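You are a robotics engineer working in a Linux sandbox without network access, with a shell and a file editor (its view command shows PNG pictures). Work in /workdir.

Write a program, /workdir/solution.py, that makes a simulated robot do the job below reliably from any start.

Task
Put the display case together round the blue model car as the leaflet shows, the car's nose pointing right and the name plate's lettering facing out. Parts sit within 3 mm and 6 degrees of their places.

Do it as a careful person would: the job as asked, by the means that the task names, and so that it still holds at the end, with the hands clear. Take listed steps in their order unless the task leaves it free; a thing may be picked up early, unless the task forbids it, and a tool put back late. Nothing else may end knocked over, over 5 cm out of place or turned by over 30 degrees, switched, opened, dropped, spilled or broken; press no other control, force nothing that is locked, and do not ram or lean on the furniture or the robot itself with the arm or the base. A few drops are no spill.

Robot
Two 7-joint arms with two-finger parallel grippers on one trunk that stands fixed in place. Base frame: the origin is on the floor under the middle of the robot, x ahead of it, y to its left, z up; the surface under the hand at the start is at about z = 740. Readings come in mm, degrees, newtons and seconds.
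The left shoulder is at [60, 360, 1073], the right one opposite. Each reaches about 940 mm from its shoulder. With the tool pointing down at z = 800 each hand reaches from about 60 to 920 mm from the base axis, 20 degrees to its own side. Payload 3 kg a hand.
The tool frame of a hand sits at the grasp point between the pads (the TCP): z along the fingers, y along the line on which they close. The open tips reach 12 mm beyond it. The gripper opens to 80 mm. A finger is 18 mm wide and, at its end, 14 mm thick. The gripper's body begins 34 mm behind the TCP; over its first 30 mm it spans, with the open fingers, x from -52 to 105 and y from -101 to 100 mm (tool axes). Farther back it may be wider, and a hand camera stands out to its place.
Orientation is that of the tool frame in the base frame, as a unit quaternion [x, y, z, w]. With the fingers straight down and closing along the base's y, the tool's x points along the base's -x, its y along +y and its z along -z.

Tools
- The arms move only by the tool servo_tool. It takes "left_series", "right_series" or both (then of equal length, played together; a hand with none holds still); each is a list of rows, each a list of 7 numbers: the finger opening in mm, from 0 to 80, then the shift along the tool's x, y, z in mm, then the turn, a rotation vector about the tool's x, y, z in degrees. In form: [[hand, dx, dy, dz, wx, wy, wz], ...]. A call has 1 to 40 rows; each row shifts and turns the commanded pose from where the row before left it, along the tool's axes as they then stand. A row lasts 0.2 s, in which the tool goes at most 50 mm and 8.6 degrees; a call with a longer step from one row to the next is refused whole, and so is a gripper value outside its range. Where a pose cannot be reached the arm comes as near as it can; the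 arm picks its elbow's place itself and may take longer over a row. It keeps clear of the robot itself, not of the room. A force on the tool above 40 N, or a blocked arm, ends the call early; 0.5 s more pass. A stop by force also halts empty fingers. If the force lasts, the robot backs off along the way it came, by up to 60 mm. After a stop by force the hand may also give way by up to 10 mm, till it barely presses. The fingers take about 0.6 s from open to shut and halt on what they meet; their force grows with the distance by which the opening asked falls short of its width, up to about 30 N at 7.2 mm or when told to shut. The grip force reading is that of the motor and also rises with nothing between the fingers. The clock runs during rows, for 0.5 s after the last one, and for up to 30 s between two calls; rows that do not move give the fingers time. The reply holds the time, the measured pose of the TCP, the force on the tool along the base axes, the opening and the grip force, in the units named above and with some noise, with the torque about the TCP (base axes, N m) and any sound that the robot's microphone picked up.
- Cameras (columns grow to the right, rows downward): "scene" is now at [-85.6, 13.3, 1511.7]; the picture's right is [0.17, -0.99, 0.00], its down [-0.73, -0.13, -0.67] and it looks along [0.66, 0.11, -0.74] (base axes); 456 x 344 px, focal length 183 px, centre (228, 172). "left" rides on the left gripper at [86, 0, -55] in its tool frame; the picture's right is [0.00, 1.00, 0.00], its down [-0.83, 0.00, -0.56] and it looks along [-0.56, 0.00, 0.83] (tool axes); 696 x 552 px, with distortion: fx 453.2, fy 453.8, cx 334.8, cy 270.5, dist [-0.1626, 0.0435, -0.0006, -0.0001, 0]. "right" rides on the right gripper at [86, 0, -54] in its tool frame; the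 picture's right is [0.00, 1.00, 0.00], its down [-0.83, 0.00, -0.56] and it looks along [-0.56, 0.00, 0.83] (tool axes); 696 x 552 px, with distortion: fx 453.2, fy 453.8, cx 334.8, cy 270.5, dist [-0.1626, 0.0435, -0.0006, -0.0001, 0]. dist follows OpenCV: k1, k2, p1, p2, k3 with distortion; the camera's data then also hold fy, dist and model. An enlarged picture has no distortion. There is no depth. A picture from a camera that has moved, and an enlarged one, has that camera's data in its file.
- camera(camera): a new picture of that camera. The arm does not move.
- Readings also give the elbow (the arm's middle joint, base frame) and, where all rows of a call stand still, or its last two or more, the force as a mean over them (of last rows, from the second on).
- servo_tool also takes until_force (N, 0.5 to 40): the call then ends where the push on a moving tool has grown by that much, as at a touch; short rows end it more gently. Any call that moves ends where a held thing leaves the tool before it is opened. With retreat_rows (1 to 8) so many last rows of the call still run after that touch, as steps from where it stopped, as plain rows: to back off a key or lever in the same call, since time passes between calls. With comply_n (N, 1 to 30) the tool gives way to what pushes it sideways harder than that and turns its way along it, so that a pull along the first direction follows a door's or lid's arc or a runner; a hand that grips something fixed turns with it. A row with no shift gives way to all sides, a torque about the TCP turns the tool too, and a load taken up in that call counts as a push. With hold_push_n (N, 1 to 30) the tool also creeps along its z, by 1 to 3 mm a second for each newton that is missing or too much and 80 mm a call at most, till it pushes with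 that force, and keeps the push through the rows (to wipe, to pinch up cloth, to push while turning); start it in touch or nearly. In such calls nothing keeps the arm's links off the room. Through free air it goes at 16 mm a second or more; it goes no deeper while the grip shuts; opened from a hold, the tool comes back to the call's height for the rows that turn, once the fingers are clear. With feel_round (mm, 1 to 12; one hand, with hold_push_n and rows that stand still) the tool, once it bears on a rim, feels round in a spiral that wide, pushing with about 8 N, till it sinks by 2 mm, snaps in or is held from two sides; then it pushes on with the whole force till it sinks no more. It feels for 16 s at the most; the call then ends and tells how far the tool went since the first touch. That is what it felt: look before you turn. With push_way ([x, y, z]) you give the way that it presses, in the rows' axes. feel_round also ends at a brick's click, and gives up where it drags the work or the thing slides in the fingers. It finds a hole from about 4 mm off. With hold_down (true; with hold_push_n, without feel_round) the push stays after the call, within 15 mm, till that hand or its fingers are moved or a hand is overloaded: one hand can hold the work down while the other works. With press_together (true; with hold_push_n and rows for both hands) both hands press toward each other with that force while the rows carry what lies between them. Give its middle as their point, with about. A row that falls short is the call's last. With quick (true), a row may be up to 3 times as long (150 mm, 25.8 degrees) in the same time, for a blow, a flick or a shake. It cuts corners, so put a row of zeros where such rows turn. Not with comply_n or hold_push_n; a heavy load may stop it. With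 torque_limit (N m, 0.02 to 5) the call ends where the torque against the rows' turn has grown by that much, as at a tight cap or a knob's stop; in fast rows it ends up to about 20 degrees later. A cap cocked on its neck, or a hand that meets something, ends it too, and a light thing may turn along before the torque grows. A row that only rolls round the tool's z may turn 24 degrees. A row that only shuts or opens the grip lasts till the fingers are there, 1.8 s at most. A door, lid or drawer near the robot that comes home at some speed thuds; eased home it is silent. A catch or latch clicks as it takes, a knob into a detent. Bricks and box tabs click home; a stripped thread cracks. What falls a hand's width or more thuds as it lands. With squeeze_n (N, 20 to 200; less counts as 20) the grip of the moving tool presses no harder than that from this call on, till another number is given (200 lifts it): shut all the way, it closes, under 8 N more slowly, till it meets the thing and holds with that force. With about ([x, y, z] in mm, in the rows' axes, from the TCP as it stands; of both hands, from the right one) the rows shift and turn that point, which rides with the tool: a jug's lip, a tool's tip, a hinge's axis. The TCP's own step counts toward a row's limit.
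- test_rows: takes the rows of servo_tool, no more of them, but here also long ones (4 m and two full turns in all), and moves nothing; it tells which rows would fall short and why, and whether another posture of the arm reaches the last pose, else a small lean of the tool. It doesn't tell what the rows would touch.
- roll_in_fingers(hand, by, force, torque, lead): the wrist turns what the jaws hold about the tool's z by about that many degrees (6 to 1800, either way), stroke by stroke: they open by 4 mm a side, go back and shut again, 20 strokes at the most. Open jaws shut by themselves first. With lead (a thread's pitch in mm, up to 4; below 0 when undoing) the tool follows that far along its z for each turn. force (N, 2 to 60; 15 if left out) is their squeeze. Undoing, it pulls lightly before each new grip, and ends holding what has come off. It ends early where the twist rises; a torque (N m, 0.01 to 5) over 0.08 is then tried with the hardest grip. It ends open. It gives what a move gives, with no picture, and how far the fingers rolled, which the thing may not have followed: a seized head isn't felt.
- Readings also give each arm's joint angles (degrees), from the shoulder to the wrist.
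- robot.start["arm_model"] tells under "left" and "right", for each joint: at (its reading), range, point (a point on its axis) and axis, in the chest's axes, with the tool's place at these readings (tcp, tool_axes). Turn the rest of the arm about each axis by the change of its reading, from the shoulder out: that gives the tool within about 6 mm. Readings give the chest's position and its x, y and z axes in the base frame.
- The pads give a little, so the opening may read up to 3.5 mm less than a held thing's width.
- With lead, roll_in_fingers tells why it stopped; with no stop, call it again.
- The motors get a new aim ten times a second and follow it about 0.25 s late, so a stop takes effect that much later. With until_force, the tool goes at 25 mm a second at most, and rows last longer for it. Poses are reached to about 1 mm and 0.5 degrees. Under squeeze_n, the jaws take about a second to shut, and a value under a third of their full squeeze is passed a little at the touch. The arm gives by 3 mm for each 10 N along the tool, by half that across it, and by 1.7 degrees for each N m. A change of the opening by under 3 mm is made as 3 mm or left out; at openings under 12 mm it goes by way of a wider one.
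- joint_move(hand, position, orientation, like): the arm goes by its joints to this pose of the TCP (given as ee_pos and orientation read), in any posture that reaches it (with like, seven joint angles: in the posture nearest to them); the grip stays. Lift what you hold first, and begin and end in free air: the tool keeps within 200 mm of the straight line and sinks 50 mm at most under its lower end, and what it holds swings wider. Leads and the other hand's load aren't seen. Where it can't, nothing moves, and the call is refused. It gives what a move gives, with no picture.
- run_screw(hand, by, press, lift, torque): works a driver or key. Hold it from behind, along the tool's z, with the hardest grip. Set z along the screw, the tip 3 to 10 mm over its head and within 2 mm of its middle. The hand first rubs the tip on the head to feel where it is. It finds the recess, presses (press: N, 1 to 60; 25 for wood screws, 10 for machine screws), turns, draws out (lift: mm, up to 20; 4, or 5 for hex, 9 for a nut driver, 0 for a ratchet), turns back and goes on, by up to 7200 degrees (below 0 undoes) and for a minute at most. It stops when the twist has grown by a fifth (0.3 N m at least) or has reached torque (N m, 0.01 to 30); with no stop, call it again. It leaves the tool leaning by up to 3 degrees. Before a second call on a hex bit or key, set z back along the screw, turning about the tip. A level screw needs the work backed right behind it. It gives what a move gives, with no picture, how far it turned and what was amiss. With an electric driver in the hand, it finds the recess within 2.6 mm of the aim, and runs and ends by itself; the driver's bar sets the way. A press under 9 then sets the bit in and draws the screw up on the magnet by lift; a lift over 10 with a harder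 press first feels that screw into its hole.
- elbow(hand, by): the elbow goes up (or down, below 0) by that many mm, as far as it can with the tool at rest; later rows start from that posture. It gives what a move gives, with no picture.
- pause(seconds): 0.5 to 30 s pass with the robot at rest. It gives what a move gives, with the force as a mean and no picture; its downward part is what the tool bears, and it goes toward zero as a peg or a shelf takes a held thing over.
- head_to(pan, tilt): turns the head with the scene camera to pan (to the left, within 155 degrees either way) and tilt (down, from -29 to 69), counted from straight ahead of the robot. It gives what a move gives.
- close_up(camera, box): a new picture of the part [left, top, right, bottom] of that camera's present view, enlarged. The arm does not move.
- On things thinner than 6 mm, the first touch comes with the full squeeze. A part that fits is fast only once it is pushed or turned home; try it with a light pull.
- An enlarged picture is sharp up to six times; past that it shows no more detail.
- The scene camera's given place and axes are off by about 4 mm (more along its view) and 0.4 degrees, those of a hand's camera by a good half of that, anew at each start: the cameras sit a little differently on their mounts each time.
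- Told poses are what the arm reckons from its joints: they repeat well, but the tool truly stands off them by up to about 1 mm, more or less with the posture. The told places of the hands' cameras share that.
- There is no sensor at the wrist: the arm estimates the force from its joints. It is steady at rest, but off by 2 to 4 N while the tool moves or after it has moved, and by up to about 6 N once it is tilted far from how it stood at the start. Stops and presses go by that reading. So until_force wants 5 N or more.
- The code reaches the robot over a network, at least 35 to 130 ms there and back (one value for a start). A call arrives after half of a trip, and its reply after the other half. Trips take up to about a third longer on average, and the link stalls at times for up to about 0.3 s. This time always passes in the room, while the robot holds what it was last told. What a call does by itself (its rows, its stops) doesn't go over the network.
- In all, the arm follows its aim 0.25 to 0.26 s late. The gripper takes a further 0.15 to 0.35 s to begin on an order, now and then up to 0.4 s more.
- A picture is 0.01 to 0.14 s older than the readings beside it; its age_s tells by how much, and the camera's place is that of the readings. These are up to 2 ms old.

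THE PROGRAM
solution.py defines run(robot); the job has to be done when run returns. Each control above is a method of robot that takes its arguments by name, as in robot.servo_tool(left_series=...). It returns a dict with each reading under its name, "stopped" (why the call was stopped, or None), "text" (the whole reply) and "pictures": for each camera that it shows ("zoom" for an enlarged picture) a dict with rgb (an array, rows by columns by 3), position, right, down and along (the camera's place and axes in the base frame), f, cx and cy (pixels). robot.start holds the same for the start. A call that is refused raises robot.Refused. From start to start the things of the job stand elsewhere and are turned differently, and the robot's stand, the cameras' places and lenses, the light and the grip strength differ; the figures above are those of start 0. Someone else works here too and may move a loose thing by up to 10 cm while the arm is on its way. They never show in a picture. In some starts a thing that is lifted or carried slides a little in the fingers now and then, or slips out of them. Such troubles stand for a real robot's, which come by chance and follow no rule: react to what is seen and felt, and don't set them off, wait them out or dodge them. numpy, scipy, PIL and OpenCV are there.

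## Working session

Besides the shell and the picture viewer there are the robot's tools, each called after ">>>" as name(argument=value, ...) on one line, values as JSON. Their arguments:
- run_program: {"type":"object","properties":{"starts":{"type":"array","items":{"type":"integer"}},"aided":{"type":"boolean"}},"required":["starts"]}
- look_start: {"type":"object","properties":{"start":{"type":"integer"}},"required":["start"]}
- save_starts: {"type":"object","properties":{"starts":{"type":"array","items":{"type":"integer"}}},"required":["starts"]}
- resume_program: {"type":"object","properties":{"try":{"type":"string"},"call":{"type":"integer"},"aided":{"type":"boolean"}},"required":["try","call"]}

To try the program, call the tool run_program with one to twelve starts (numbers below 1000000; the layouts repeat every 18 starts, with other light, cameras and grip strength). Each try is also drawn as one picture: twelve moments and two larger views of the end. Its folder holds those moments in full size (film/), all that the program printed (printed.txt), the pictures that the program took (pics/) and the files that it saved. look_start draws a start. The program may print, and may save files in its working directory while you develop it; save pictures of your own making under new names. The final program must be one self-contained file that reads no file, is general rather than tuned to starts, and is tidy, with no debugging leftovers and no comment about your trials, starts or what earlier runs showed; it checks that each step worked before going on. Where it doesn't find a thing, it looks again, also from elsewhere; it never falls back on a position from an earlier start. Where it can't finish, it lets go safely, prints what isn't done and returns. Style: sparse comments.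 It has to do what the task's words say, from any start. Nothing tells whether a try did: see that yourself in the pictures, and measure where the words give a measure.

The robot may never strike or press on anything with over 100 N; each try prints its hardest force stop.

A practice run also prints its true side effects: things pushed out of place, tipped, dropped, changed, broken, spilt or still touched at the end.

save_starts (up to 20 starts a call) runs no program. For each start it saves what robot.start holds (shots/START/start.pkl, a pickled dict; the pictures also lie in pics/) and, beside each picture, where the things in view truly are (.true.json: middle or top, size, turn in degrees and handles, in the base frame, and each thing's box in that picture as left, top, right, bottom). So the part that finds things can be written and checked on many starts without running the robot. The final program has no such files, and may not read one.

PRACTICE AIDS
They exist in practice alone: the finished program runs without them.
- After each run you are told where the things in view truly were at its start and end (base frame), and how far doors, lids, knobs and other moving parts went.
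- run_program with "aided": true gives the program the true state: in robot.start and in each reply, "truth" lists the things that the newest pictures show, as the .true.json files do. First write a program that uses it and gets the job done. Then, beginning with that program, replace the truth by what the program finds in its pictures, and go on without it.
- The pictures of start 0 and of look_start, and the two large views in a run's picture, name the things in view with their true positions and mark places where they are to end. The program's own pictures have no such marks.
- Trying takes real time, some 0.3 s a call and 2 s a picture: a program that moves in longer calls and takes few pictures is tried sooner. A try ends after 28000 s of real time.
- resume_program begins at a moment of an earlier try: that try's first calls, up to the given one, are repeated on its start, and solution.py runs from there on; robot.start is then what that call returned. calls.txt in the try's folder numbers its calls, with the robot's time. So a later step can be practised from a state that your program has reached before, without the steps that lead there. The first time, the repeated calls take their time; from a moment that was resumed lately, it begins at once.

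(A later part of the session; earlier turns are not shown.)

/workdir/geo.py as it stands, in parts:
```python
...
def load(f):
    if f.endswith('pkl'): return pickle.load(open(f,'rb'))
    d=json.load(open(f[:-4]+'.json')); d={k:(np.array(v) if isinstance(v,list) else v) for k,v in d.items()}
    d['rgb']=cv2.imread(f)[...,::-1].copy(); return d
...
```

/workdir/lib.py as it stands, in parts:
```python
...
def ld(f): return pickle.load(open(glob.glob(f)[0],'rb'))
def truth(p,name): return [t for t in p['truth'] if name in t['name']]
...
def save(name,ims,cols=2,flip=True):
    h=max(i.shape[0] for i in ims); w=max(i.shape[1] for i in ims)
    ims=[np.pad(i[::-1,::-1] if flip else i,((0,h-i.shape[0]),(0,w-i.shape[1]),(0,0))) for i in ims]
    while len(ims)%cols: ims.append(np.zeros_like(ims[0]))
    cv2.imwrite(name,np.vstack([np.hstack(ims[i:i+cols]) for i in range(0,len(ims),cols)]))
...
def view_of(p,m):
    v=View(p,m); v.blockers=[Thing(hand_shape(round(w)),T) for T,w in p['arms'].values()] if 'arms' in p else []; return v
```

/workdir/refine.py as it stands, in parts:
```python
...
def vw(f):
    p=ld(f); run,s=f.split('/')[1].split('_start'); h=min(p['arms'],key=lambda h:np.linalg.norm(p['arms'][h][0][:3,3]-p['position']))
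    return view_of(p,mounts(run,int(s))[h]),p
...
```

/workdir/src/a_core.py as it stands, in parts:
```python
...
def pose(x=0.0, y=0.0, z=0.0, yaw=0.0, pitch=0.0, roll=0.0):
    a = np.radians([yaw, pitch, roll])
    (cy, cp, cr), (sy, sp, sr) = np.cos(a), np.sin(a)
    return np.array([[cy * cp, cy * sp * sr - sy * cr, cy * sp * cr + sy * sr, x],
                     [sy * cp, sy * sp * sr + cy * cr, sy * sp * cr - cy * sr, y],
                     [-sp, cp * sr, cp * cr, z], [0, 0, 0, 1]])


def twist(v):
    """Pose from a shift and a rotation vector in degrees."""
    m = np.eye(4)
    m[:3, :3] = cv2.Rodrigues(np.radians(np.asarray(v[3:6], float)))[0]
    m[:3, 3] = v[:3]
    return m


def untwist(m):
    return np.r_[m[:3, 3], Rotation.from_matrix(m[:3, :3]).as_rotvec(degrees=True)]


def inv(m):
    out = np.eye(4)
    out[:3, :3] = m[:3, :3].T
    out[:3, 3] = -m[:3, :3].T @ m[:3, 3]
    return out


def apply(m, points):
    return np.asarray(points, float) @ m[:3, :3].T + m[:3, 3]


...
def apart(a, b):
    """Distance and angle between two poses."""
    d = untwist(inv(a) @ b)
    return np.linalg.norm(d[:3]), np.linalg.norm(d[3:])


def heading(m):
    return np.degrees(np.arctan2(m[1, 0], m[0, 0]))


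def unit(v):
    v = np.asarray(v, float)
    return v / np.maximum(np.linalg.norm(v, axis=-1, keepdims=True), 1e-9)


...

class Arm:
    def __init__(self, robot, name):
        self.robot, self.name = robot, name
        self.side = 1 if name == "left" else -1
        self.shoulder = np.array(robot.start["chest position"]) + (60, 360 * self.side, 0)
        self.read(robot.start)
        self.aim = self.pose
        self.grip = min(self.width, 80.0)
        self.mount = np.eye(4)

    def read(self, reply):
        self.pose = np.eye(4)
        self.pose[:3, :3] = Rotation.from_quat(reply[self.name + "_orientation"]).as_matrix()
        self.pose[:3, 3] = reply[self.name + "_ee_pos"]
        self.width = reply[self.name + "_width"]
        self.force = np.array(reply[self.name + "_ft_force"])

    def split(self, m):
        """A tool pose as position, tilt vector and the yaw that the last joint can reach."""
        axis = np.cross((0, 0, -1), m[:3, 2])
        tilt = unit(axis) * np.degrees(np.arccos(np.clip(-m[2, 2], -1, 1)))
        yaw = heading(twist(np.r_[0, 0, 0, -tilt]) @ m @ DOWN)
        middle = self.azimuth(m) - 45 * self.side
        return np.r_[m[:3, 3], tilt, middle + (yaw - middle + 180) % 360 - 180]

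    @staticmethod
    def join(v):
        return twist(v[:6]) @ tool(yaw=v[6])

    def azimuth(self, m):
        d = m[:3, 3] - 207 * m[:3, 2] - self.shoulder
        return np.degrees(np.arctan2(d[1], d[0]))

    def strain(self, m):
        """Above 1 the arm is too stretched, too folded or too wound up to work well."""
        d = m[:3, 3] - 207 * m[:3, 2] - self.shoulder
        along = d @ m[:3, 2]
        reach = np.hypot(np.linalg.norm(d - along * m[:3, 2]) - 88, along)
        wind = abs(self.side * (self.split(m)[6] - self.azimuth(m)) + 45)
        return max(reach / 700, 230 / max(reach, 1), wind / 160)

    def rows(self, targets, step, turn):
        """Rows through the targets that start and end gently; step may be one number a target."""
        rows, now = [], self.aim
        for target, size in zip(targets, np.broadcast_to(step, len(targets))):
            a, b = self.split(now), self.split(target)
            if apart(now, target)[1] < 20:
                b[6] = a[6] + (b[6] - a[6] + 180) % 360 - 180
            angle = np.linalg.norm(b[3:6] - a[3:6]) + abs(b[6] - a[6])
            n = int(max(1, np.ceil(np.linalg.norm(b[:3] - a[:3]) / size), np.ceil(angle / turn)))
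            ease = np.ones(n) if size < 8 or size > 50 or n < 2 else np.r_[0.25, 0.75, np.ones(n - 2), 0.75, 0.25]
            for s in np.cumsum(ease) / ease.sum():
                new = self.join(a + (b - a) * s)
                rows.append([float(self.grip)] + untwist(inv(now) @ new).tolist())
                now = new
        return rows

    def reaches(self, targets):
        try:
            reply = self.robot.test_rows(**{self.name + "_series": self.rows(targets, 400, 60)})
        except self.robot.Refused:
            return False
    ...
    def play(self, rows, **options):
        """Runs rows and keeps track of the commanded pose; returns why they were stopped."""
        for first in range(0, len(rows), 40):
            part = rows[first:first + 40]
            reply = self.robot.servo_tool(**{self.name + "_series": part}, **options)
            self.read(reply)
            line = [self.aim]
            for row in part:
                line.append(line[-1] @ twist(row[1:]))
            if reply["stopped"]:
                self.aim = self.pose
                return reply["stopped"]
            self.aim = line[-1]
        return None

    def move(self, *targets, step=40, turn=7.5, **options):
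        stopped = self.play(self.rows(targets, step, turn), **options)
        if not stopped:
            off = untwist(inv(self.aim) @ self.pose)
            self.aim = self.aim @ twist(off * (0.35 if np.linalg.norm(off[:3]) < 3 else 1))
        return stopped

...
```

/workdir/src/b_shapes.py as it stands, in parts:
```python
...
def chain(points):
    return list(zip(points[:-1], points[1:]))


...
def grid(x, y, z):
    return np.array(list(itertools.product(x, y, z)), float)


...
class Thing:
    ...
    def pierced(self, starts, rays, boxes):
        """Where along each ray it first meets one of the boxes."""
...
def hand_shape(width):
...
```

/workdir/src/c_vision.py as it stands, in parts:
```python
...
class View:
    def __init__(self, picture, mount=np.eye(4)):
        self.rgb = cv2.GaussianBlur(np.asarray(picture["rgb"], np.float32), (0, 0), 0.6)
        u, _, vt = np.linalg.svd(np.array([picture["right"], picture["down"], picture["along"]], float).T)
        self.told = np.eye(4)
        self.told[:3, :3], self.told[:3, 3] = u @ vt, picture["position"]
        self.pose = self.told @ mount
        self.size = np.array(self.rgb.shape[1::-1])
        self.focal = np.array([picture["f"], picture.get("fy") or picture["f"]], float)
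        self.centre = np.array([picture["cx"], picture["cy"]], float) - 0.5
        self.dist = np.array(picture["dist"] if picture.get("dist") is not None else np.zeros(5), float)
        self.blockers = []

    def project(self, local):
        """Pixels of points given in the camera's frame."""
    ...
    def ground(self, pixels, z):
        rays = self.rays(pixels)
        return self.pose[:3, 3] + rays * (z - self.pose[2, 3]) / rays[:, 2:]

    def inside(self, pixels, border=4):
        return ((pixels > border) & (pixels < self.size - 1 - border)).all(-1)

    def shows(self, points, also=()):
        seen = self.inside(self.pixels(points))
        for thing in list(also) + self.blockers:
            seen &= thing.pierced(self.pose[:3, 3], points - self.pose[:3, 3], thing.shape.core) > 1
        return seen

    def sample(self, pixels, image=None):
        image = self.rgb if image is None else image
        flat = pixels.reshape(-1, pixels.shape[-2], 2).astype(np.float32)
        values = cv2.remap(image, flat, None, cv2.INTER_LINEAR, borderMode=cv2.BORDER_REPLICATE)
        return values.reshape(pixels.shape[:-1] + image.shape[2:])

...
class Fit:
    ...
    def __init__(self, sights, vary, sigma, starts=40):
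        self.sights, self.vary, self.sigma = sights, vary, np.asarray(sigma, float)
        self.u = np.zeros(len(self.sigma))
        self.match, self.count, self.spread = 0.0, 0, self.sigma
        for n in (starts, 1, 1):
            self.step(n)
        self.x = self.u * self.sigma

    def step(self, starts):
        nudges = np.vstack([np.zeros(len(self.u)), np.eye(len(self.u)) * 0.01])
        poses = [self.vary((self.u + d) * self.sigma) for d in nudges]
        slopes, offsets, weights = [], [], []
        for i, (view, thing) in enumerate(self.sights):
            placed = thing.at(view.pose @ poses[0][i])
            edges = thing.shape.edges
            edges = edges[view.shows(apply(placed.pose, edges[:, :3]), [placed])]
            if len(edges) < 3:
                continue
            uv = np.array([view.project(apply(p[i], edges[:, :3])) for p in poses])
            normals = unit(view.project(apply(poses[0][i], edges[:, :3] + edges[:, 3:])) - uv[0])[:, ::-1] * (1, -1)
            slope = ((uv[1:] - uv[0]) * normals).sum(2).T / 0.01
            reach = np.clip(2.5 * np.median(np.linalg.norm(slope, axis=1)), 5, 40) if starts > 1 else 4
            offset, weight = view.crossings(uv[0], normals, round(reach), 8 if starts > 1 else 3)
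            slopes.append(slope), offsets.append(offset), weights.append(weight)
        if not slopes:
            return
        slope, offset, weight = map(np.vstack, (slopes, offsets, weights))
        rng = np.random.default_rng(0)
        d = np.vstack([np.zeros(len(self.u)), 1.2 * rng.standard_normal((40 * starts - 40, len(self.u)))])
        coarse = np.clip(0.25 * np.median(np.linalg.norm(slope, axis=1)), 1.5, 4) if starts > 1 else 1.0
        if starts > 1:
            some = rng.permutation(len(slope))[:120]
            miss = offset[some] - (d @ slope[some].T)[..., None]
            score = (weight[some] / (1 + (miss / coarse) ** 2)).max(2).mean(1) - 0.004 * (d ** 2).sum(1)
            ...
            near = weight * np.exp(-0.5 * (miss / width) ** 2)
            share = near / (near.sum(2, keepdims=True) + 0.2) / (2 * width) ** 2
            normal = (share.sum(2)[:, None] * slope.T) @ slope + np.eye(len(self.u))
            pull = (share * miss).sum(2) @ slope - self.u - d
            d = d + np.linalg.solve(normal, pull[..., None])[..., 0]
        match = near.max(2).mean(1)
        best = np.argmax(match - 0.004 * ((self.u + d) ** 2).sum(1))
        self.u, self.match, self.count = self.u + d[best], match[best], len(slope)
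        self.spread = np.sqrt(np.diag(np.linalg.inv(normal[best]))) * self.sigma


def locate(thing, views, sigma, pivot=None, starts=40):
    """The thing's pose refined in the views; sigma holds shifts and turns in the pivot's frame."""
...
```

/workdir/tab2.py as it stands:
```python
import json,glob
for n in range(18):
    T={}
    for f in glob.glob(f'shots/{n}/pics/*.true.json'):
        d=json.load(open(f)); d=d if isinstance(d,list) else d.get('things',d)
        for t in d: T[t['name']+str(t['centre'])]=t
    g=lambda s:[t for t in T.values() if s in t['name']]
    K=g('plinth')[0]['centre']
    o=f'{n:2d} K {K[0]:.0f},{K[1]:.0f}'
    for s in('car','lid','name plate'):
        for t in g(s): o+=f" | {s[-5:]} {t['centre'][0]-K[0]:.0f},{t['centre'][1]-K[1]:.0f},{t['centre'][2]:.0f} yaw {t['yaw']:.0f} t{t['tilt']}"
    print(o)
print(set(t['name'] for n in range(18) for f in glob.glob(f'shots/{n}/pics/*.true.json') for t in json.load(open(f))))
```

View /workdir/tmp/m.png

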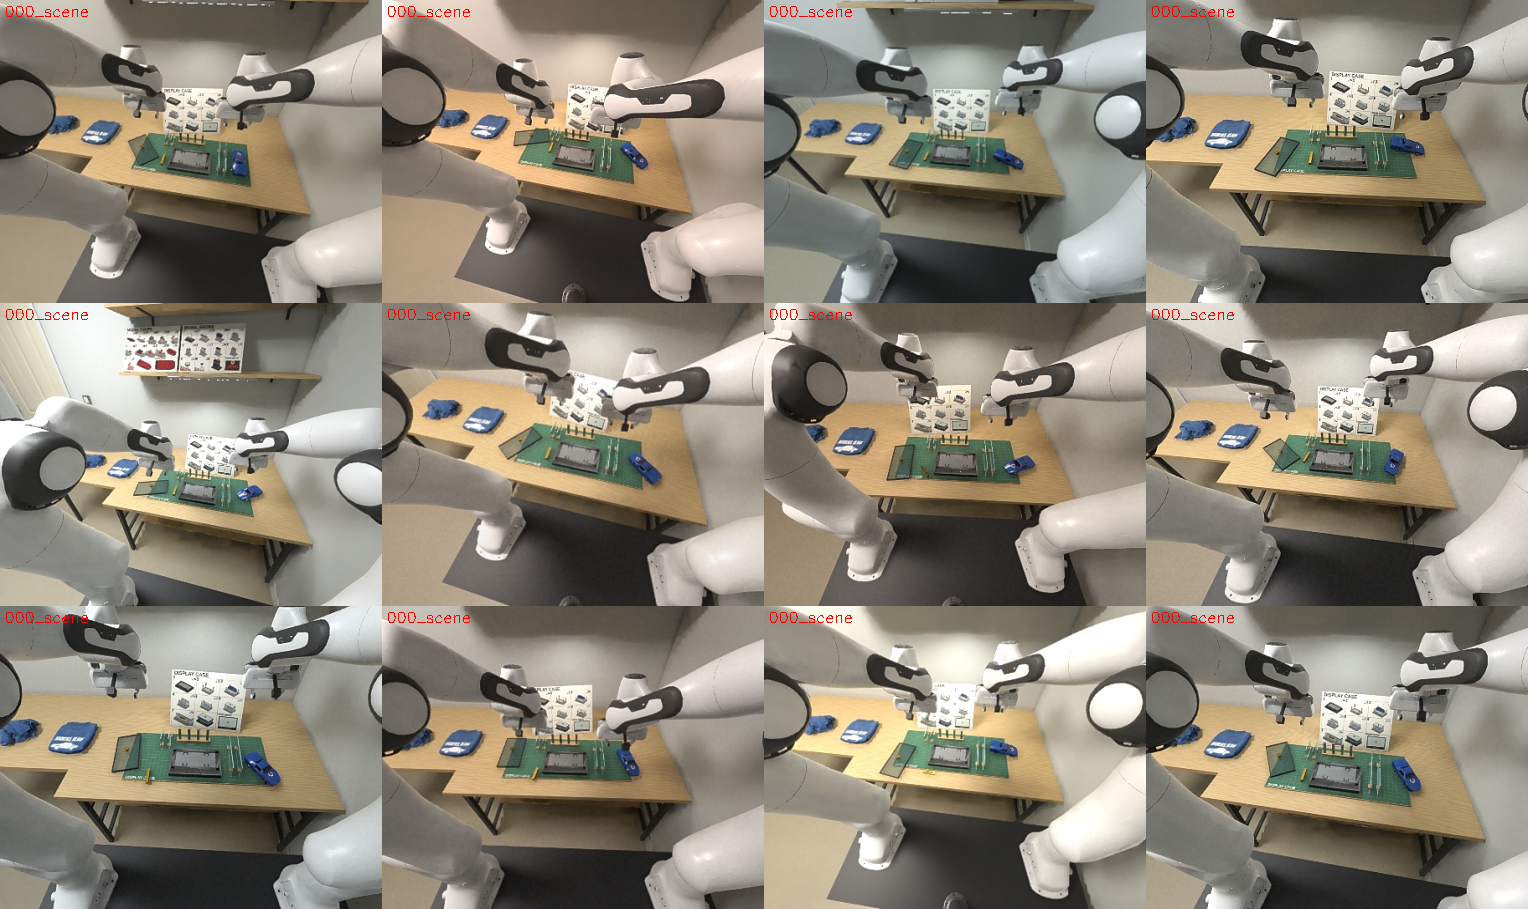

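```bash
cd /workdir
cat > src/d_search.py <<'EOF'


# ---------------------------------------------------------------- search

TABLE, BOARD = -32.0, -22.0
BOARD_BOX = box((-107, 213), (-370, 350), (TABLE, BOARD))


def find_board(view, table):
    """Kit frame and score from the green board with the plinth on it, seen from afar."""
    red, green, blue = np.moveaxis(view.rgb + 10, 2, 0)
    tint = np.clip((np.log(green / np.sqrt(red * blue)) - 0.15) / 0.15, -1, 1) * (green > red)
    tint = np.where(green > red, tint, -1).astype(np.float32)
    cells = grid(np.arange(0, 1300, 5), np.arange(-1000, 1000, 5), (0,)).reshape(260, 400, 3)
    x, y = np.meshgrid(np.arange(-260, 261, 5), np.arange(-430, 431, 5), indexing="ij")
    best = (-1.0, None)
    maps = []
    for z in (BOARD, 0):
        pixels = view.pixels(cells + (0, 0, table - TABLE + z))
        maps.append((view.sample(pixels, tint) * view.inside(pixels)).astype(np.float32))
    for yaw in range(-30, 31, 2):
        local = apply(pose(yaw=-yaw), np.stack([x, y, 0 * x], -1))
        out = (abs(local - BOARD_BOX[:3]) - BOARD_BOX[3:])[..., :2].max(-1)
        off = (abs(local[..., :2]) - (80, 126)).max(-1)
        board = 1.0 * ((out < 0) & (off > 25)) - 2.0 * ((out > 0) & (out < 30))
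        plinth = -3.0 * (off < 0)
        score = sum(cv2.matchTemplate(m, t.astype(np.float32), cv2.TM_CCORR) for m, t in zip(maps, (board, plinth)))
        i, j = np.unravel_index(score.argmax(), score.shape)
        value = score[i, j] / (abs(board).sum() + abs(plinth).sum())
        if value > best[0]:
            best = (value, pose(5.0 * i + 260, 5.0 * j - 570, table - TABLE, yaw))
    return best
EOF
cat > t13.py <<'EOF'
from lib import *
import json
for n in range(18):
    s=pickle.load(open(f'shots/{n}/start.pkl','rb')); d=json.load(open(glob.glob(f'shots/{n}/pics/*scene.true.json')[0]))
    d=d if isinstance(d,list) else d['things']
    c=[t for t in d if 'plinth' in t['name']][0]['centre']
    t=time.time(); sc,K=find_board(View(s['pictures']['scene']),740)
    print(n,round(sc,2),K[:2,3]-c[:2],round(heading(K),1),round(time.time()-t,2))
EOF
python3 t13.py
```

```text
0 0.64 [-7.  5.] 0.0 0.21
1 0.67 [-2. -5.] 0.0 0.19
2 0.65 [ 3. 10.] 0.0 0.2
3 0.7 [3. 0.] 0.0 0.21
4 0.66 [8. 0.] 0.0 0.21
5 0.64 [-2.  5.] 0.0 0.2
6 0.64 [ 8. -5.] 0.0 0.21
7 0.69 [-2. 10.] 0.0 0.21
8 0.66 [-2. -5.] 0.0 0.25
9 0.68 [3. 5.] 0.0 0.21
10 0.6 [-7. 10.] 0.0 0.23
11 0.71 [ 8. -5.] 0.0 0.21
12 0.66 [3. 0.] 0.0 0.21
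13 0.66 [-12.   0.] 0.0 0.21
14 0.59 [-22.   0.] 0.0 0.2
15 0.64 [-2.  0.] 0.0 0.21
16 0.7 [8. 0.] 0.0 0.22
17 0.68 [-2.  0.] 0.0 0.22
```

```bash
cd /workdir; cat >> src/d_search.py <<'EOF'


def tints(view):
    """How much each pixel looks like each paint."""
    rgb = np.log(view.rgb / view.white + 8)
    red, blue = rgb[..., 0] - rgb[..., 1], rgb[..., 2] - rgb[..., 1]
    around = cv2.medianBlur(np.clip(rgb[..., 2] * 45, 0, 255).astype(np.uint8), 21) / 45

    def ramp(value, start, end):
        return np.clip((value - start) / (end - start), 0, 1).astype(np.float32)

    return {"blue": ramp(blue - red / 2, 0.3, 0.5),
            "gold": ramp(blue, -0.5, -0.75) * ramp(red, -0.1, 0),
            "cyan": ramp(rgb[..., 2] - around, 0.05, 0.2) * ramp(blue, -0.14, -0.06) * ramp(red, 0.06, 0),
            "grey": ramp(red, -0.28, -0.18) * ramp(red - blue, 0.28, 0.18) * ramp(blue, 0.25, 0.15)}


class Search:
    """Finds a thing of unknown pose by its edges and paint in one view."""

    def __init__(self, view, shape):
        self.view, self.shape, self.rng = view, shape, np.random.default_rng(0)
        image = np.log(view.rgb + 30)
        dx, dy = (cv2.Sobel(image, cv2.CV_32F, *d, ksize=3) for d in ((1, 0), (0, 1)))
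        self.edges = cv2.Canny(*((1000 * d).astype(np.int16) for d in (dx, dy)), 130, 300, L2gradient=True) > 0
        twice = [cv2.GaussianBlur(v.sum(2), (0, 0), 1.2) for v in (2 * dx * dy, dx * dx - dy * dy)]
        self.angle = np.arctan2(*twice) / 2 + np.pi / 2
        self.distance = np.array([cv2.distanceTransform(
            (~self.edges | (abs(np.sin(self.angle - k * np.pi / 12)) > 0.24)).astype(np.uint8), cv2.DIST_L2, 3)
            for k in range(12)])
        self.tints = tints(view)
        w, h = view.size
        rays = view.rays(grid(np.arange(4, w + 4, 8), np.arange(4, h + 4, 8), (0,))[:, :2])
        hidden = np.zeros(len(rays), bool)
        for thing in view.hands:
            hidden |= np.isfinite(thing.pierced(view.pose[:3, 3], rays, thing.shape.core))
        self.open = ~hidden.reshape(-1, len(range(4, h + 4, 8))).T.repeat(8, 0).repeat(8, 1)[:h, :w]

    def lookup(self, poses, points):
        pixels = self.view.project(points @ poses[:, :3, :3].transpose(0, 2, 1) + poses[:, None, :3, 3])
        u, v = np.moveaxis(np.clip(pixels + 0.5, 0, self.view.size - 1).astype(int), -1, 0)
        return pixels, v, u, self.view.inside(pixels) & self.open[v, u]

    def painted(self, poses):
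        """Share of the paint that shows where the poses want it."""
        shares = []
        for name, points in self.shape.paint.items():
            _, v, u, seen = self.lookup(inv(self.view.pose) @ poses, points)
            shares.append((self.tints[name][v, u] * seen).sum(1) / np.maximum(seen.sum(1), len(points) / 2))
        return np.mean(shares, 0)

    def score(self, poses, edges, blur):
        local = inv(self.view.pose) @ poses
        pixels, v, u, seen = self.lookup(local, edges[:, :3])
        run = self.lookup(local, edges[:, :3] + edges[:, 3:])[0] - pixels
        way = np.round(np.arctan2(run[..., 1], run[..., 0]) * 12 / np.pi).astype(int) % 12
        near = 1 / (1 + (self.distance[way, v, u] / blur) ** 2)
        return np.where(seen, near, 0.25).mean(1) + 0.5 * self.painted(poses)

    def seeds(self, rest, edges, floor, count):
        """Poses that lay a level edge of the resting shape along an edge in the picture."""
        name = list(self.shape.paint)[-1]
        v, u = np.nonzero(self.edges & self.open & (cv2.blur(self.tints[name], (7, 7)) > 0.12))
        level = edges[abs(edges[:, 3:] @ rest[2, :3]) < 0.3]
        if len(u) < 10:
            return np.zeros((0, 4, 4))
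        i = self.rng.integers(len(u), size=count)
        pixels, angle = np.c_[u[i], v[i]], self.angle[v[i], u[i]]
        picked = level[self.rng.integers(len(level), size=count)]
        point, way = picked[:, :3] @ rest[:3, :3].T, picked[:, 3:] @ rest[:3, :3].T
        height = point[:, 2:] - apply(rest, self.shape.corners)[:, 2].min()
        z = floor(self.view.ground(pixels, floor(self.view.pose[None, :3, 3]) + height))[:, None] + height
        at = self.view.ground(pixels, z)
        run = self.view.ground(pixels + np.c_[np.cos(angle), np.sin(angle)], z) - at
        yaw = np.arctan2(run[:, 1], run[:, 0]) - np.arctan2(way[:, 1], way[:, 0]) + np.pi * (np.arange(count) % 2)
        turn = Rotation.from_rotvec(np.outer(yaw, (0, 0, 1))).as_matrix()
        poses = np.tile(np.eye(4), (count, 1, 1))
        poses[:, :3, :3], poses[:, :3, 3] = turn @ rest[:3, :3], at - (turn @ point[..., None])[..., 0]
        return poses

    def shaken(self, poses, size):
        out, n = poses.copy(), len(poses)
        size = size * self.rng.random((n, 1))
        turn = self.rng.standard_normal((n, 3)) * size * 1.5 / self.shape.radius
        out[:, :3, :3] = Rotation.from_rotvec(turn).as_matrix() @ poses[:, :3, :3]
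        out[:, :3, 3] += size * (self.rng.standard_normal((n, 3)) * (1, 1, 0)
                                 + self.rng.standard_normal((n, 1)) * unit(poses[:, :3, 3] - self.view.pose[:3, 3]))
        return out

    def candidates(self, floor, count=12000):
        found = []
        for rest in self.shape.rests:
            points = apply(rest, self.shape.edges[:, :3])
            edges = self.shape.edges[Thing(self.shape, rest).pierced(
                points + (0, 0, 300), np.tile((0.0, 0.0, -300.0), (len(points), 1)), self.shape.core) > 1]
            edges = edges[self.rng.permutation(len(edges))[:70]]
            poses = self.seeds(rest, edges, floor, count)
            if not len(poses):
                continue
            poses = poses[np.argsort(-self.score(poses, edges[:35], 5))[:150]]
            for keep, size, blur in zip((150, 100, 60, 40, 30, 20, 20, 20), np.geomspace(10, 2, 8), np.geomspace(5, 2, 8)):
                tries = self.shaken(poses.repeat(1200 // len(poses), 0), size).reshape(len(poses), -1, 4, 4)
                tries[:, 0] = poses
                scores = self.score(tries.reshape(-1, 4, 4), edges, blur).reshape(len(poses), -1)
                order = np.argsort(-scores.max(1))[:keep]
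                poses, best = tries[order, scores.argmax(1)[order]], scores.max(1)[order]
            found += zip(best, poses)
        distinct = []
        for _, place in sorted(found, key=lambda pair: -pair[0]):
            if all(np.any(np.array(apart(place @ turn, other)) > (10, 15)) for other in distinct for turn in self.shape.turns):
                distinct.append(place)
        return distinct[:6]
EOF
python3 - <<'EOF'
import re
s=open('/workdir/src/c_vision.py').read()
s=s.replace("        self.blockers = []\n","        self.hands, self.blockers, self.white = [], [], np.ones(3, np.float32)\n")
s=s.replace("list(also) + self.blockers","list(also) + self.hands + self.blockers")
open('/workdir/src/c_vision.py','w').write(s)
s=open('/workdir/lib.py').read()
s=s.replace("v.blockers=[Thing","v.hands=[Thing")
open('/workdir/lib.py','w').write(s)
EOF
cat > t14.py <<'EOF'
from refine import *
def kit(p,run):
    for f in sorted(glob.glob(run+'/*.pkl')):
        c=truth(ld(f),'plinth')
        if c: return pose(*c[0]['centre'][:2],772)
_w={}
def white(run,h,K):
    if (run,h) not in _w:
        v,p=vw(glob.glob(f'{run}/*_cal{h[0]}.pkl')[0]); P=apply(K,grid(np.linspace(-10,30,6),np.linspace(-90,90,20),(0,))); P=P[v.shows(P)]
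        w=np.median(v.sample(v.pixels(P)[None])[0],0); _w[run,h]=w/w[1]
    return _w[run,h]
def load(f):
    v,p=vw(f); run=os.path.dirname(f); K=kit(p,run); h=min(p['arms'],key=lambda h:np.linalg.norm(p['arms'][h][0][:3,3]-p['position']))
    v.white=white(run,h,K)
    def floor(P):
        l=apply(inv(K),P); return 772+np.where((abs(l[:,:2])<(80,126)).all(1),0,np.where((abs(l-BOARD_BOX[:3])<BOARD_BOX[3:])[:,:2].all(1),-22,-32))
    return v,p,K,floor
if __name__=='__main__':
  for run in sorted(glob.glob('runs/011_*')+glob.glob('runs/010_*')):
    for tag,shape,name in (('overR',CAR,'car'),('overL',LID,'lid'),('overL',PLATE,'name plate')):
        v,p,K,floor=load(glob.glob(f'{run}/*_{tag}.pkl')[0]); t0=time.time()
        S=Search(v,shape); C=S.candidates(floor); t1=time.time(); tr=truth(p,name)
        out=[]
        for c in C:
            f=locate(Thing(shape,c),[v],[3,3,3,2,2,2],starts=10); out.append((f.match+.5*S.painted(f.pose[None])[0],f))
        out.sort(key=lambda a:-a[0])
        print(run[5:],name[:5],'%.1fs %.1fs'%(t1-t0,time.time()-t1),' | '.join('m%.2f p%.2f %s y%.0f t%.0f'%(f.match,2*(s-f.match),np.round(f.pose[:3,3]-(tr[0]['centre'] if tr else 0)),(heading(f.pose)-(tr[0]['yaw'] if tr else 0)+180)%360-180,np.degrees(np.arccos(f.pose[2,2]))) for s,f in out[:3]))
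EOF
python3 t14.py
```

```text
010_start15 car 0.9s 0.1s m0.81 p0.92 [ 1. -1.  1.] y-1 t0 | m0.31 p0.90 [-38.  11.  16.] y14 t87 | m0.28 p0.93 [-53.  16.   5.] y179 t82
010_start15 lid 0.4s 0.0s m0.66 p1.00 [-1.  1.  3.] y-1 t1 | m0.63 p1.00 [-0.  1.  1.] y-1 t0
010_start15 name  1.1s 0.1s m0.90 p1.00 [  5.  -7. -12.] y169 t146 | m0.88 p1.00 [ 8. -4. -2.] y-16 t44 | m0.86 p1.00 [11. -6. -6.] y-20 t131
010_start2 car 0.8s 0.1s m0.86 p1.00 [ 1. -0.  1.] y0 t5 | m0.85 p1.00 [ 1. -1. -0.] y0 t5 | m0.84 p1.00 [ 1. -0.  1.] y0 t6
010_start2 lid 0.3s 0.0s m0.78 p1.00 [-1. -0.  2.] y-0 t0 | m0.75 p1.00 [-1. -0.  0.] y-0 t0
010_start2 name  1.1s 0.1s m0.90 p1.00 [ 1. -5. -3.] y177 t159 | m0.89 p1.00 [ 1. -6. -6.] y-1 t161 | m0.86 p1.00 [ 0. -4. -3.] y1 t20
010_start4 car 0.8s 0.1s m0.83 p1.00 [ 0. -0. -1.] y-0 t6 | m0.33 p1.00 [1. 0. 5.] y-2 t101 | m0.26 p1.00 [ -6. -15. -29.] y13 t106
010_start4 lid 0.4s 0.0s m0.72 p1.00 [ 1.  0. -1.] y-180 t4 | m0.53 p0.94 [  4.   3. -13.] y178 t8
010_start4 name  1.1s 0.1s m0.94 p1.00 [ 4. -3. -1.] y-5 t25 | m0.92 p1.00 [0. 0. 8.] y-2 t19 | m0.86 p1.00 [11. -7. -8.] y-10 t141
010_start9 car 0.8s 0.1s m0.79 p1.00 [-0. -0. -1.] y0 t6 | m0.78 p1.00 [ 0. -0. -2.] y0 t5 | m0.23 p0.89 [-11.  -7.  -7.] y-175 t93
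010_start9 lid 0.4s 0.1s m0.77 p1.00 [0. 0. 1.] y-0 t4 | m0.49 p0.75 [14.  1. -6.] y179 t7 | m0.42 p0.50 [ 329. -131.  -13.] y90 t8
010_start9 name  1.1s 0.1s m0.95 p1.00 [ 1. -2. -1.] y-8 t151 | m0.92 p1.00 [4. 2. 5.] y-17 t132 | m0.90 p1.00 [ 1. -4. -6.] y3 t159
011_start1 car 0.8s 0.1s m0.68 p0.92 [-1. -1. -0.] y-0 t5 | m0.19 p0.98 [-24.  -3.  10.] y8 t107 | m0.17 p1.00 [-21.  14.  27.] y-170 t99
011_start1 lid 0.3s 0.0s m0.78 p1.00 [ 0. -1.  1.] y179 t0 | m0.75 p1.00 [ 1. -1. -0.] y-1 t0
011_start1 name  1.1s 0.1s m0.75 p0.50 [ 6. -3. -8.] y2 t109 | m0.75 p0.50 [ 12.  -5. -11.] y172 t71 | m0.74 p0.48 [ 1. -3. -7.] y178 t107
011_start12 car 0.8s 0.1s m0.82 p0.86 [-1. -0.  0.] y0 t0 | m0.26 p1.00 [-14.   7.  -2.] y12 t94 | m0.25 p1.00 [-14.   8.   4.] y-163 t91
011_start12 lid 0.4s 0.0s m0.50 p1.00 [-0. -1.  1.] y0 t6 | m0.49 p1.00 [ 0. -1. -1.] y0 t6
011_start12 name  1.1s 0.1s m0.80 p1.00 [-1.  1. 13.] y175 t159 | m0.74 p1.00 [ 3. -1. -1.] y177 t169 | m0.68 p1.00 [ 0. -1.  4.] y-178 t18
011_start16 car 0.8s 0.1s m0.86 p0.92 [ 1.  0. -0.] y0 t6 | m0.83 p0.92 [ 3.  0. -3.] y-0 t5 | m0.37 p0.92 [-18.   1.  23.] y2 t106
011_start16 lid 0.4s 0.0s m0.77 p1.00 [ 0. -0.  0.] y-0 t4 | m0.75 p1.00 [ 1. -0. -1.] y-0 t4
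011_start16 name  1.1s 0.1s m0.74 p0.77 [2. 0. 0.] y1 t7 | m0.79 p0.65 [2. 4. 4.] y2 t163 | m0.79 p0.61 [ 3. 11.  6.] y-177 t158
011_start5 car 0.8s 0.1s m0.80 p0.92 [1. 0. 0.] y0 t6 | m0.76 p0.92 [-1.  1.  3.] y0 t6 | m0.29 p1.00 [-7. -5. -0.] y-178 t107
011_start5 lid 0.4s 0.0s m0.76 p1.00 [0. 1. 1.] y-180 t4 | m0.60 p1.00 [ 2. -0. -5.] y180 t5
011_start5 name  1.2s 0.1s m0.83 p0.57 [  4.  -6. -18.] y179 t111 | m0.74 p0.60 [  3.  -4. -12.] y19 t110 | m0.78 p0.23 [ 0. -6. -2.] y178 t108
011_start7 car 0.9s 0.1s m0.70 p1.00 [-1.  2.  1.] y0 t6 | m0.69 p1.00 [-1.  3.  2.] y0 t5 | m0.22 p0.83 [-13.  13.   6.] y14 t98
011_start7 lid 0.4s 0.0s m0.63 p1.00 [-1. -0.  1.] y-0 t4 | m0.54 p1.00 [ 2. -0. -4.] y180 t3
011_start7 name  1.2s 0.1s m0.81 p0.98 [-13.  -7. -13.] y-30 t118 | m0.68 p0.82 [-14.  -6. -15.] y-23 t69 | m0.70 p0.73 [-11.  -4. -10.] y162 t110
```

```bash
cd /workdir; cat > t15.py <<'EOF'
from t14 import *
ims=[]
for run in sorted(glob.glob('runs/011_*')):
    for f in glob.glob(f'{run}/*_overL.pkl')+sorted(glob.glob(f'{run}/*_plate.pkl')):
        v,p,K,floor=load(f); tr=truth(p,'name plate')
        if not tr: ims.append(np.zeros((240,360,3),np.uint8)); continue
        c=v.pixels(np.array(tr[0]['centre'],float)); d=np.linalg.norm(v.pose[:3,3]-tr[0]['centre']); s=d/453*3.0
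        M=np.array([[s,0,180-s*c[0]],[0,s,120-s*c[1]]]); im=cv2.warpAffine(p['rgb'][...,::-1].copy(),M,(360,240),flags=cv2.INTER_CUBIC)[::-1,::-1].copy()
        cv2.putText(im,f[9:-4]+' %d'%d,(2,12),0,.45,(0,0,255)); ims.append(im)
save('tmp/m.png',ims,4,False)
EOF
python3 t15.py
```

```text
(no output)
```

View /workdir/tmp/m.png

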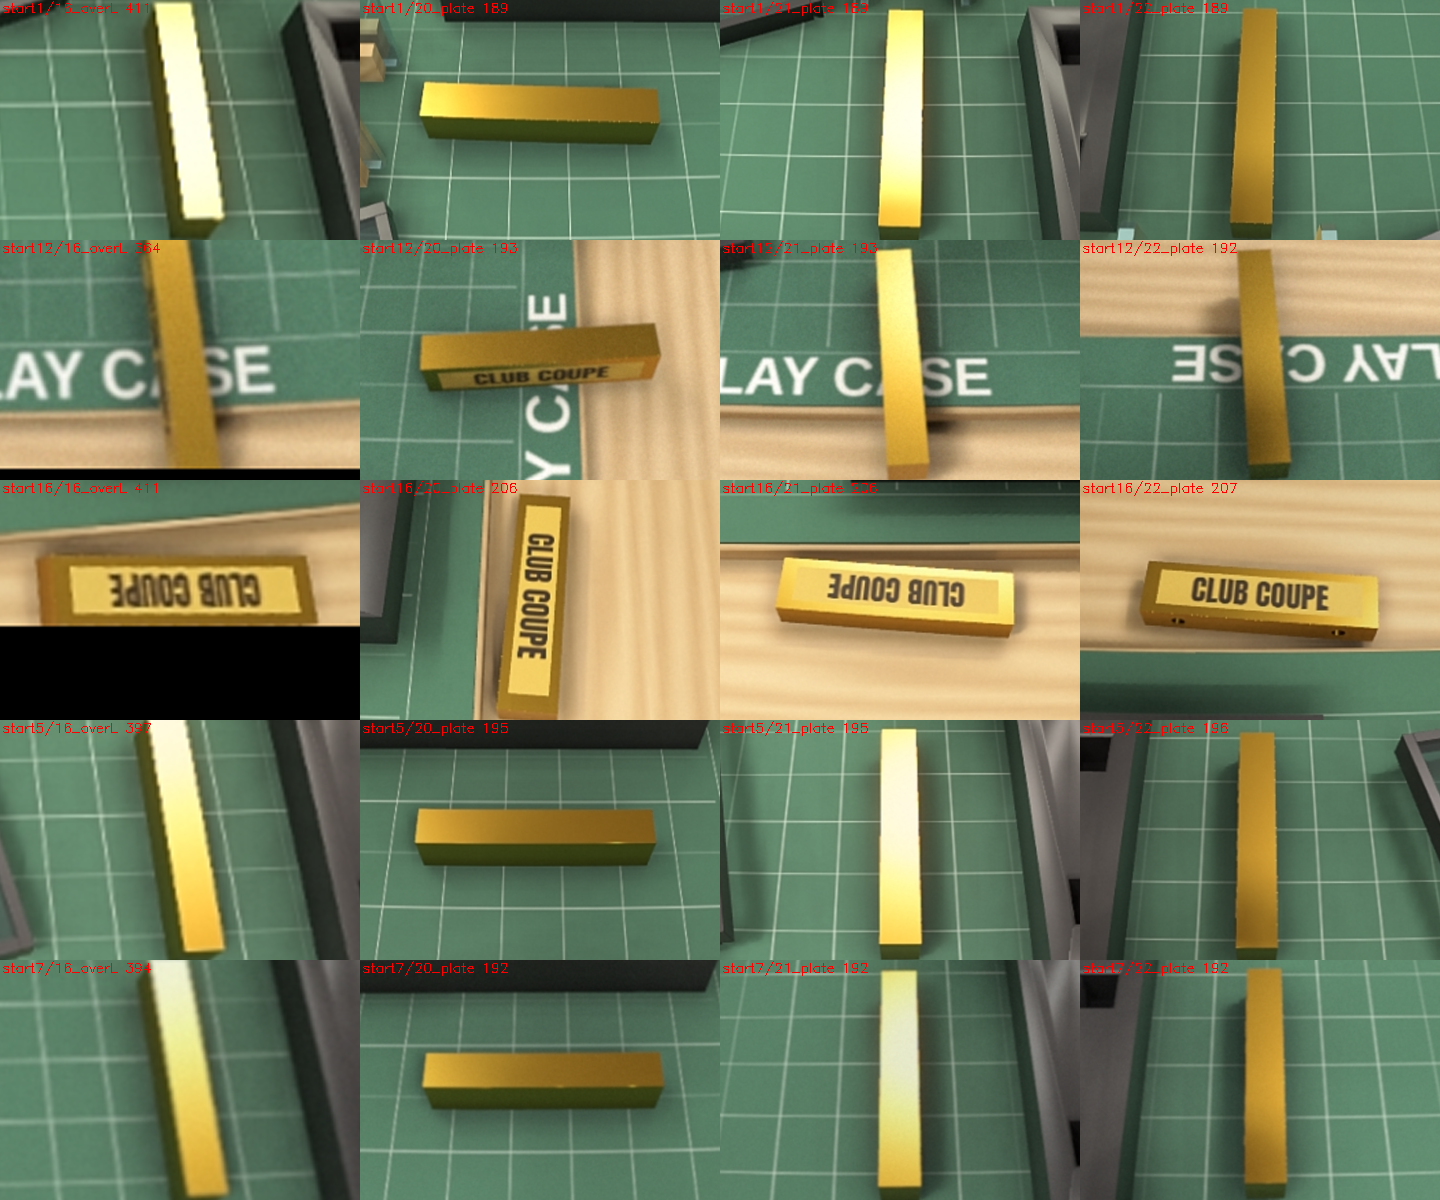

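```bash
cd /workdir; python3 - <<'EOF'
s=open('src/a_core.py').read()
s=s.replace('''class Arm:
    def __init__(self, robot, name):
        self.robot, self.name = robot, name
        self.side = 1 if name == "left" else -1
        self.shoulder = np.array(robot.start["chest position"]) + (60, 360 * self.side, 0)
        self.read(robot.start)
        self.aim = self.pose
        self.grip = min(self.width, 80.0)
        self.mount = np.eye(4)

    def read(self, reply):
        self.pose = np.eye(4)
        self.pose[:3, :3] = Rotation.from_quat(reply[self.name + "_orientation"]).as_matrix()
        self.pose[:3, 3] = reply[self.name + "_ee_pos"]
        self.width = reply[self.name + "_width"]
        self.force = np.array(reply[self.name + "_ft_force"])
''','''class Arm:
    def __init__(self, robot, name):
        self.robot, self.name = robot, name
        self.side = 1 if name == "left" else -1
        self.shoulder = np.array(robot.start["chest position"]) + (60, 360 * self.side, 0)
        self.other = self.load = self.held = None
        self.read(robot.start)
        self.aim = self.pose
        self.grip = min(self.width, 80.0)

    def read(self, reply):
        self.pose = np.eye(4)
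        self.pose[:3, :3] = Rotation.from_quat(reply[self.name + "_orientation"]).as_matrix()
        self.pose[:3, 3] = reply[self.name + "_ee_pos"]
        self.width, self.elbow = reply[self.name + "_width"], reply[self.name + "_elbow"]
        self.joints = np.array(reply[self.name + "_joint angles"])
        self.force = np.array(reply[self.name + "_ft_force"])
        if self.load:
            self.load.pose = self.pose @ self.held

    def call(self, control, **arguments):
        reply = getattr(self.robot, control)(**arguments)
        self.read(reply)
        self.other.read(reply)
        return reply

    def body(self, place=None, width=None):
        return Thing(hand_shape(round(self.width if width is None else width)), self.pose if place is None else place)

    def wrist(self, m):
        return m[:3, 3] - 207 * m[:3, 2]
''')
s=s.replace("d = m[:3, 3] - 207 * m[:3, 2] - self.shoulder","d = self.wrist(m) - self.shoulder")
s=s.replace('''    def rows(self, targets, step, turn):
        """Rows through the targets that start and end gently; step may be one number a target."""
        rows, now = [], self.aim
        for target, size in zip(targets, np.broadcast_to(step, len(targets))):
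            a, b = self.split(now), self.split(target)
            if apart(now, target)[1] < 20:
                b[6] = a[6] + (b[6] - a[6] + 180) % 360 - 180
            angle = np.linalg.norm(b[3:6] - a[3:6]) + abs(b[6] - a[6])
            n = int(max(1, np.ceil(np.linalg.norm(b[:3] - a[:3]) / size), np.ceil(angle / turn)))
            ease = np.ones(n) if size < 8 or size > 50 or n < 2 else np.r_[0.25, 0.75, np.ones(n - 2), 0.75, 0.25]
            for s in np.cumsum(ease) / ease.sum():
                new = self.join(a + (b - a) * s)
                rows.append([float(self.grip)] + untwist(inv(now) @ new).tolist())
                now = new
        return rows

    def reaches(self, targets):
        try:
            reply = self.robot.test_rows(**{self.name + "_series": self.rows(targets, 400, 60)})
''','''    def line(self, start, end, step, turn, eased=False):
        """Poses on the way from start to end, at most step and turn apart."""
        a, b = self.split(start), self.split(end)
        if apart(start, end)[1] < 20:
            b[6] = a[6] + (b[6] - a[6] + 180) % 360 - 180
        angle = np.linalg.norm(b[3:6] - a[3:6]) + abs(b[6] - a[6])
        n = int(max(1, np.ceil(np.linalg.norm(b[:3] - a[:3]) / step), np.ceil(angle / turn)))
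        pace = np.r_[0.25, 0.75, np.ones(n - 2), 0.75, 0.25] if eased and n > 1 else np.ones(n)
        return [self.join(a + (b - a) * s) for s in np.cumsum(pace) / pace.sum()]

    def rows(self, targets, step, turn, eased=False):
        way = [self.aim]
        for target in targets:
            way += self.line(way[-1], target, step, turn, eased)
        return [[float(self.grip)] + untwist(inv(a) @ b).tolist() for a, b in chain(way)]

    def reaches(self, targets):
        try:
            reply = self.robot.test_rows(**{self.name + "_series": self.rows(targets, 400, 60)})
''')
s=s.replace('''            reply = self.robot.servo_tool(**{self.name + "_series": part}, **options)
            self.read(reply)
            line = [self.aim]
            for row in part:
                line.append(line[-1] @ twist(row[1:]))
            if reply["stopped"]:
                self.aim = self.pose
                return reply["stopped"]
            self.aim = line[-1]
        return None
''','''            reply = self.call("servo_tool", **{self.name + "_series": part}, **options)
            if reply["stopped"]:
                self.aim = self.pose
                return reply["stopped"]
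            for row in part:
                self.aim = self.aim @ twist(row[1:])
        return None
''')
s=s.replace("stopped = self.play(self.rows(targets, step, turn), **options)","stopped = self.play(self.rows(targets, step, turn, step > 8), **options)")
s+='''
    def swing_elbow(self, by):
        """Turns the elbow about the line from shoulder to wrist while the tool stays."""
        try:
            self.call("joint_move", hand=self.name, position=self.aim[:3, 3].tolist(),
                      orientation=Rotation.from_matrix(self.aim[:3, :3]).as_quat().tolist(),
                      like=(self.joints + (-by, 0, by, 0, 0, 0, 0)).tolist())
        except self.robot.Refused:
            return
        self.aim = self.pose
'''
open('src/a_core.py','w').write(s)

s=open('src/c_vision.py').read()
s=s.replace('''        self.match, self.count, self.spread = 0.0, 0, self.sigma
''','''        self.match, self.count, self.spread, self.matches = 0.0, 0, self.sigma, np.zeros(len(sights))
''')
s=s.replace("        slopes, offsets, weights = [], [], []\n","        slopes, offsets, weights, owners = [], [], [], []\n")
s=s.replace("            slopes.append(slope), offsets.append(offset), weights.append(weight)\n","            slopes.append(slope), offsets.append(offset), weights.append(weight)\n            owners += [i] * len(slope)\n")
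s=s.replace('''        self.spread = np.sqrt(''','''        self.matches = (np.bincount(owners, near[best].max(1), len(self.sights))
                        / np.maximum(np.bincount(owners, minlength=len(self.sights)), 1))
        self.spread = np.sqrt(''')
open('src/c_vision.py','w').write(s)
EOF
cat > t16.py <<'EOF'
from t14 import *
# top-down picture of the kit for measuring the holders
ims=[]
for f in ('runs/011_start16/15_overR.pkl','runs/011_start16/16_overL.pkl'):
    v,p,K,floor=load(f)
    xs=np.arange(230,-130,-.5); ys=np.arange(0,-300,-.5) if 'R' in f[-8:] else np.arange(300,0,-.5)
    P=apply(K,grid(xs,ys,(-4,))).reshape(len(xs),len(ys),3); im=np.clip(v.sample(v.pixels(P)),0,255).astype(np.uint8)[...,::-1].copy()
    for x in range(-120,230,20): cv2.putText(im,str(x),(0,int((230-x)*2)),0,.35,(0,0,255)); cv2.line(im,(0,int((230-x)*2)),(600,int((230-x)*2)),(0,0,255),1) if x%40==0 else 0
    for y in ys[::40]: cv2.putText(im,'%d'%y,(int((ys[0]-y)*2),10),0,.35,(0,0,255)); cv2.line(im,(int((ys[0]-y)*2),0),(int((ys[0]-y)*2),720),(0,0,255),1) if y%40==0 else 0
    ims.append(im)
save('tmp/m.png',ims[::-1],2,False)
EOF
python3 t16.py
```

```text
(no output)
```

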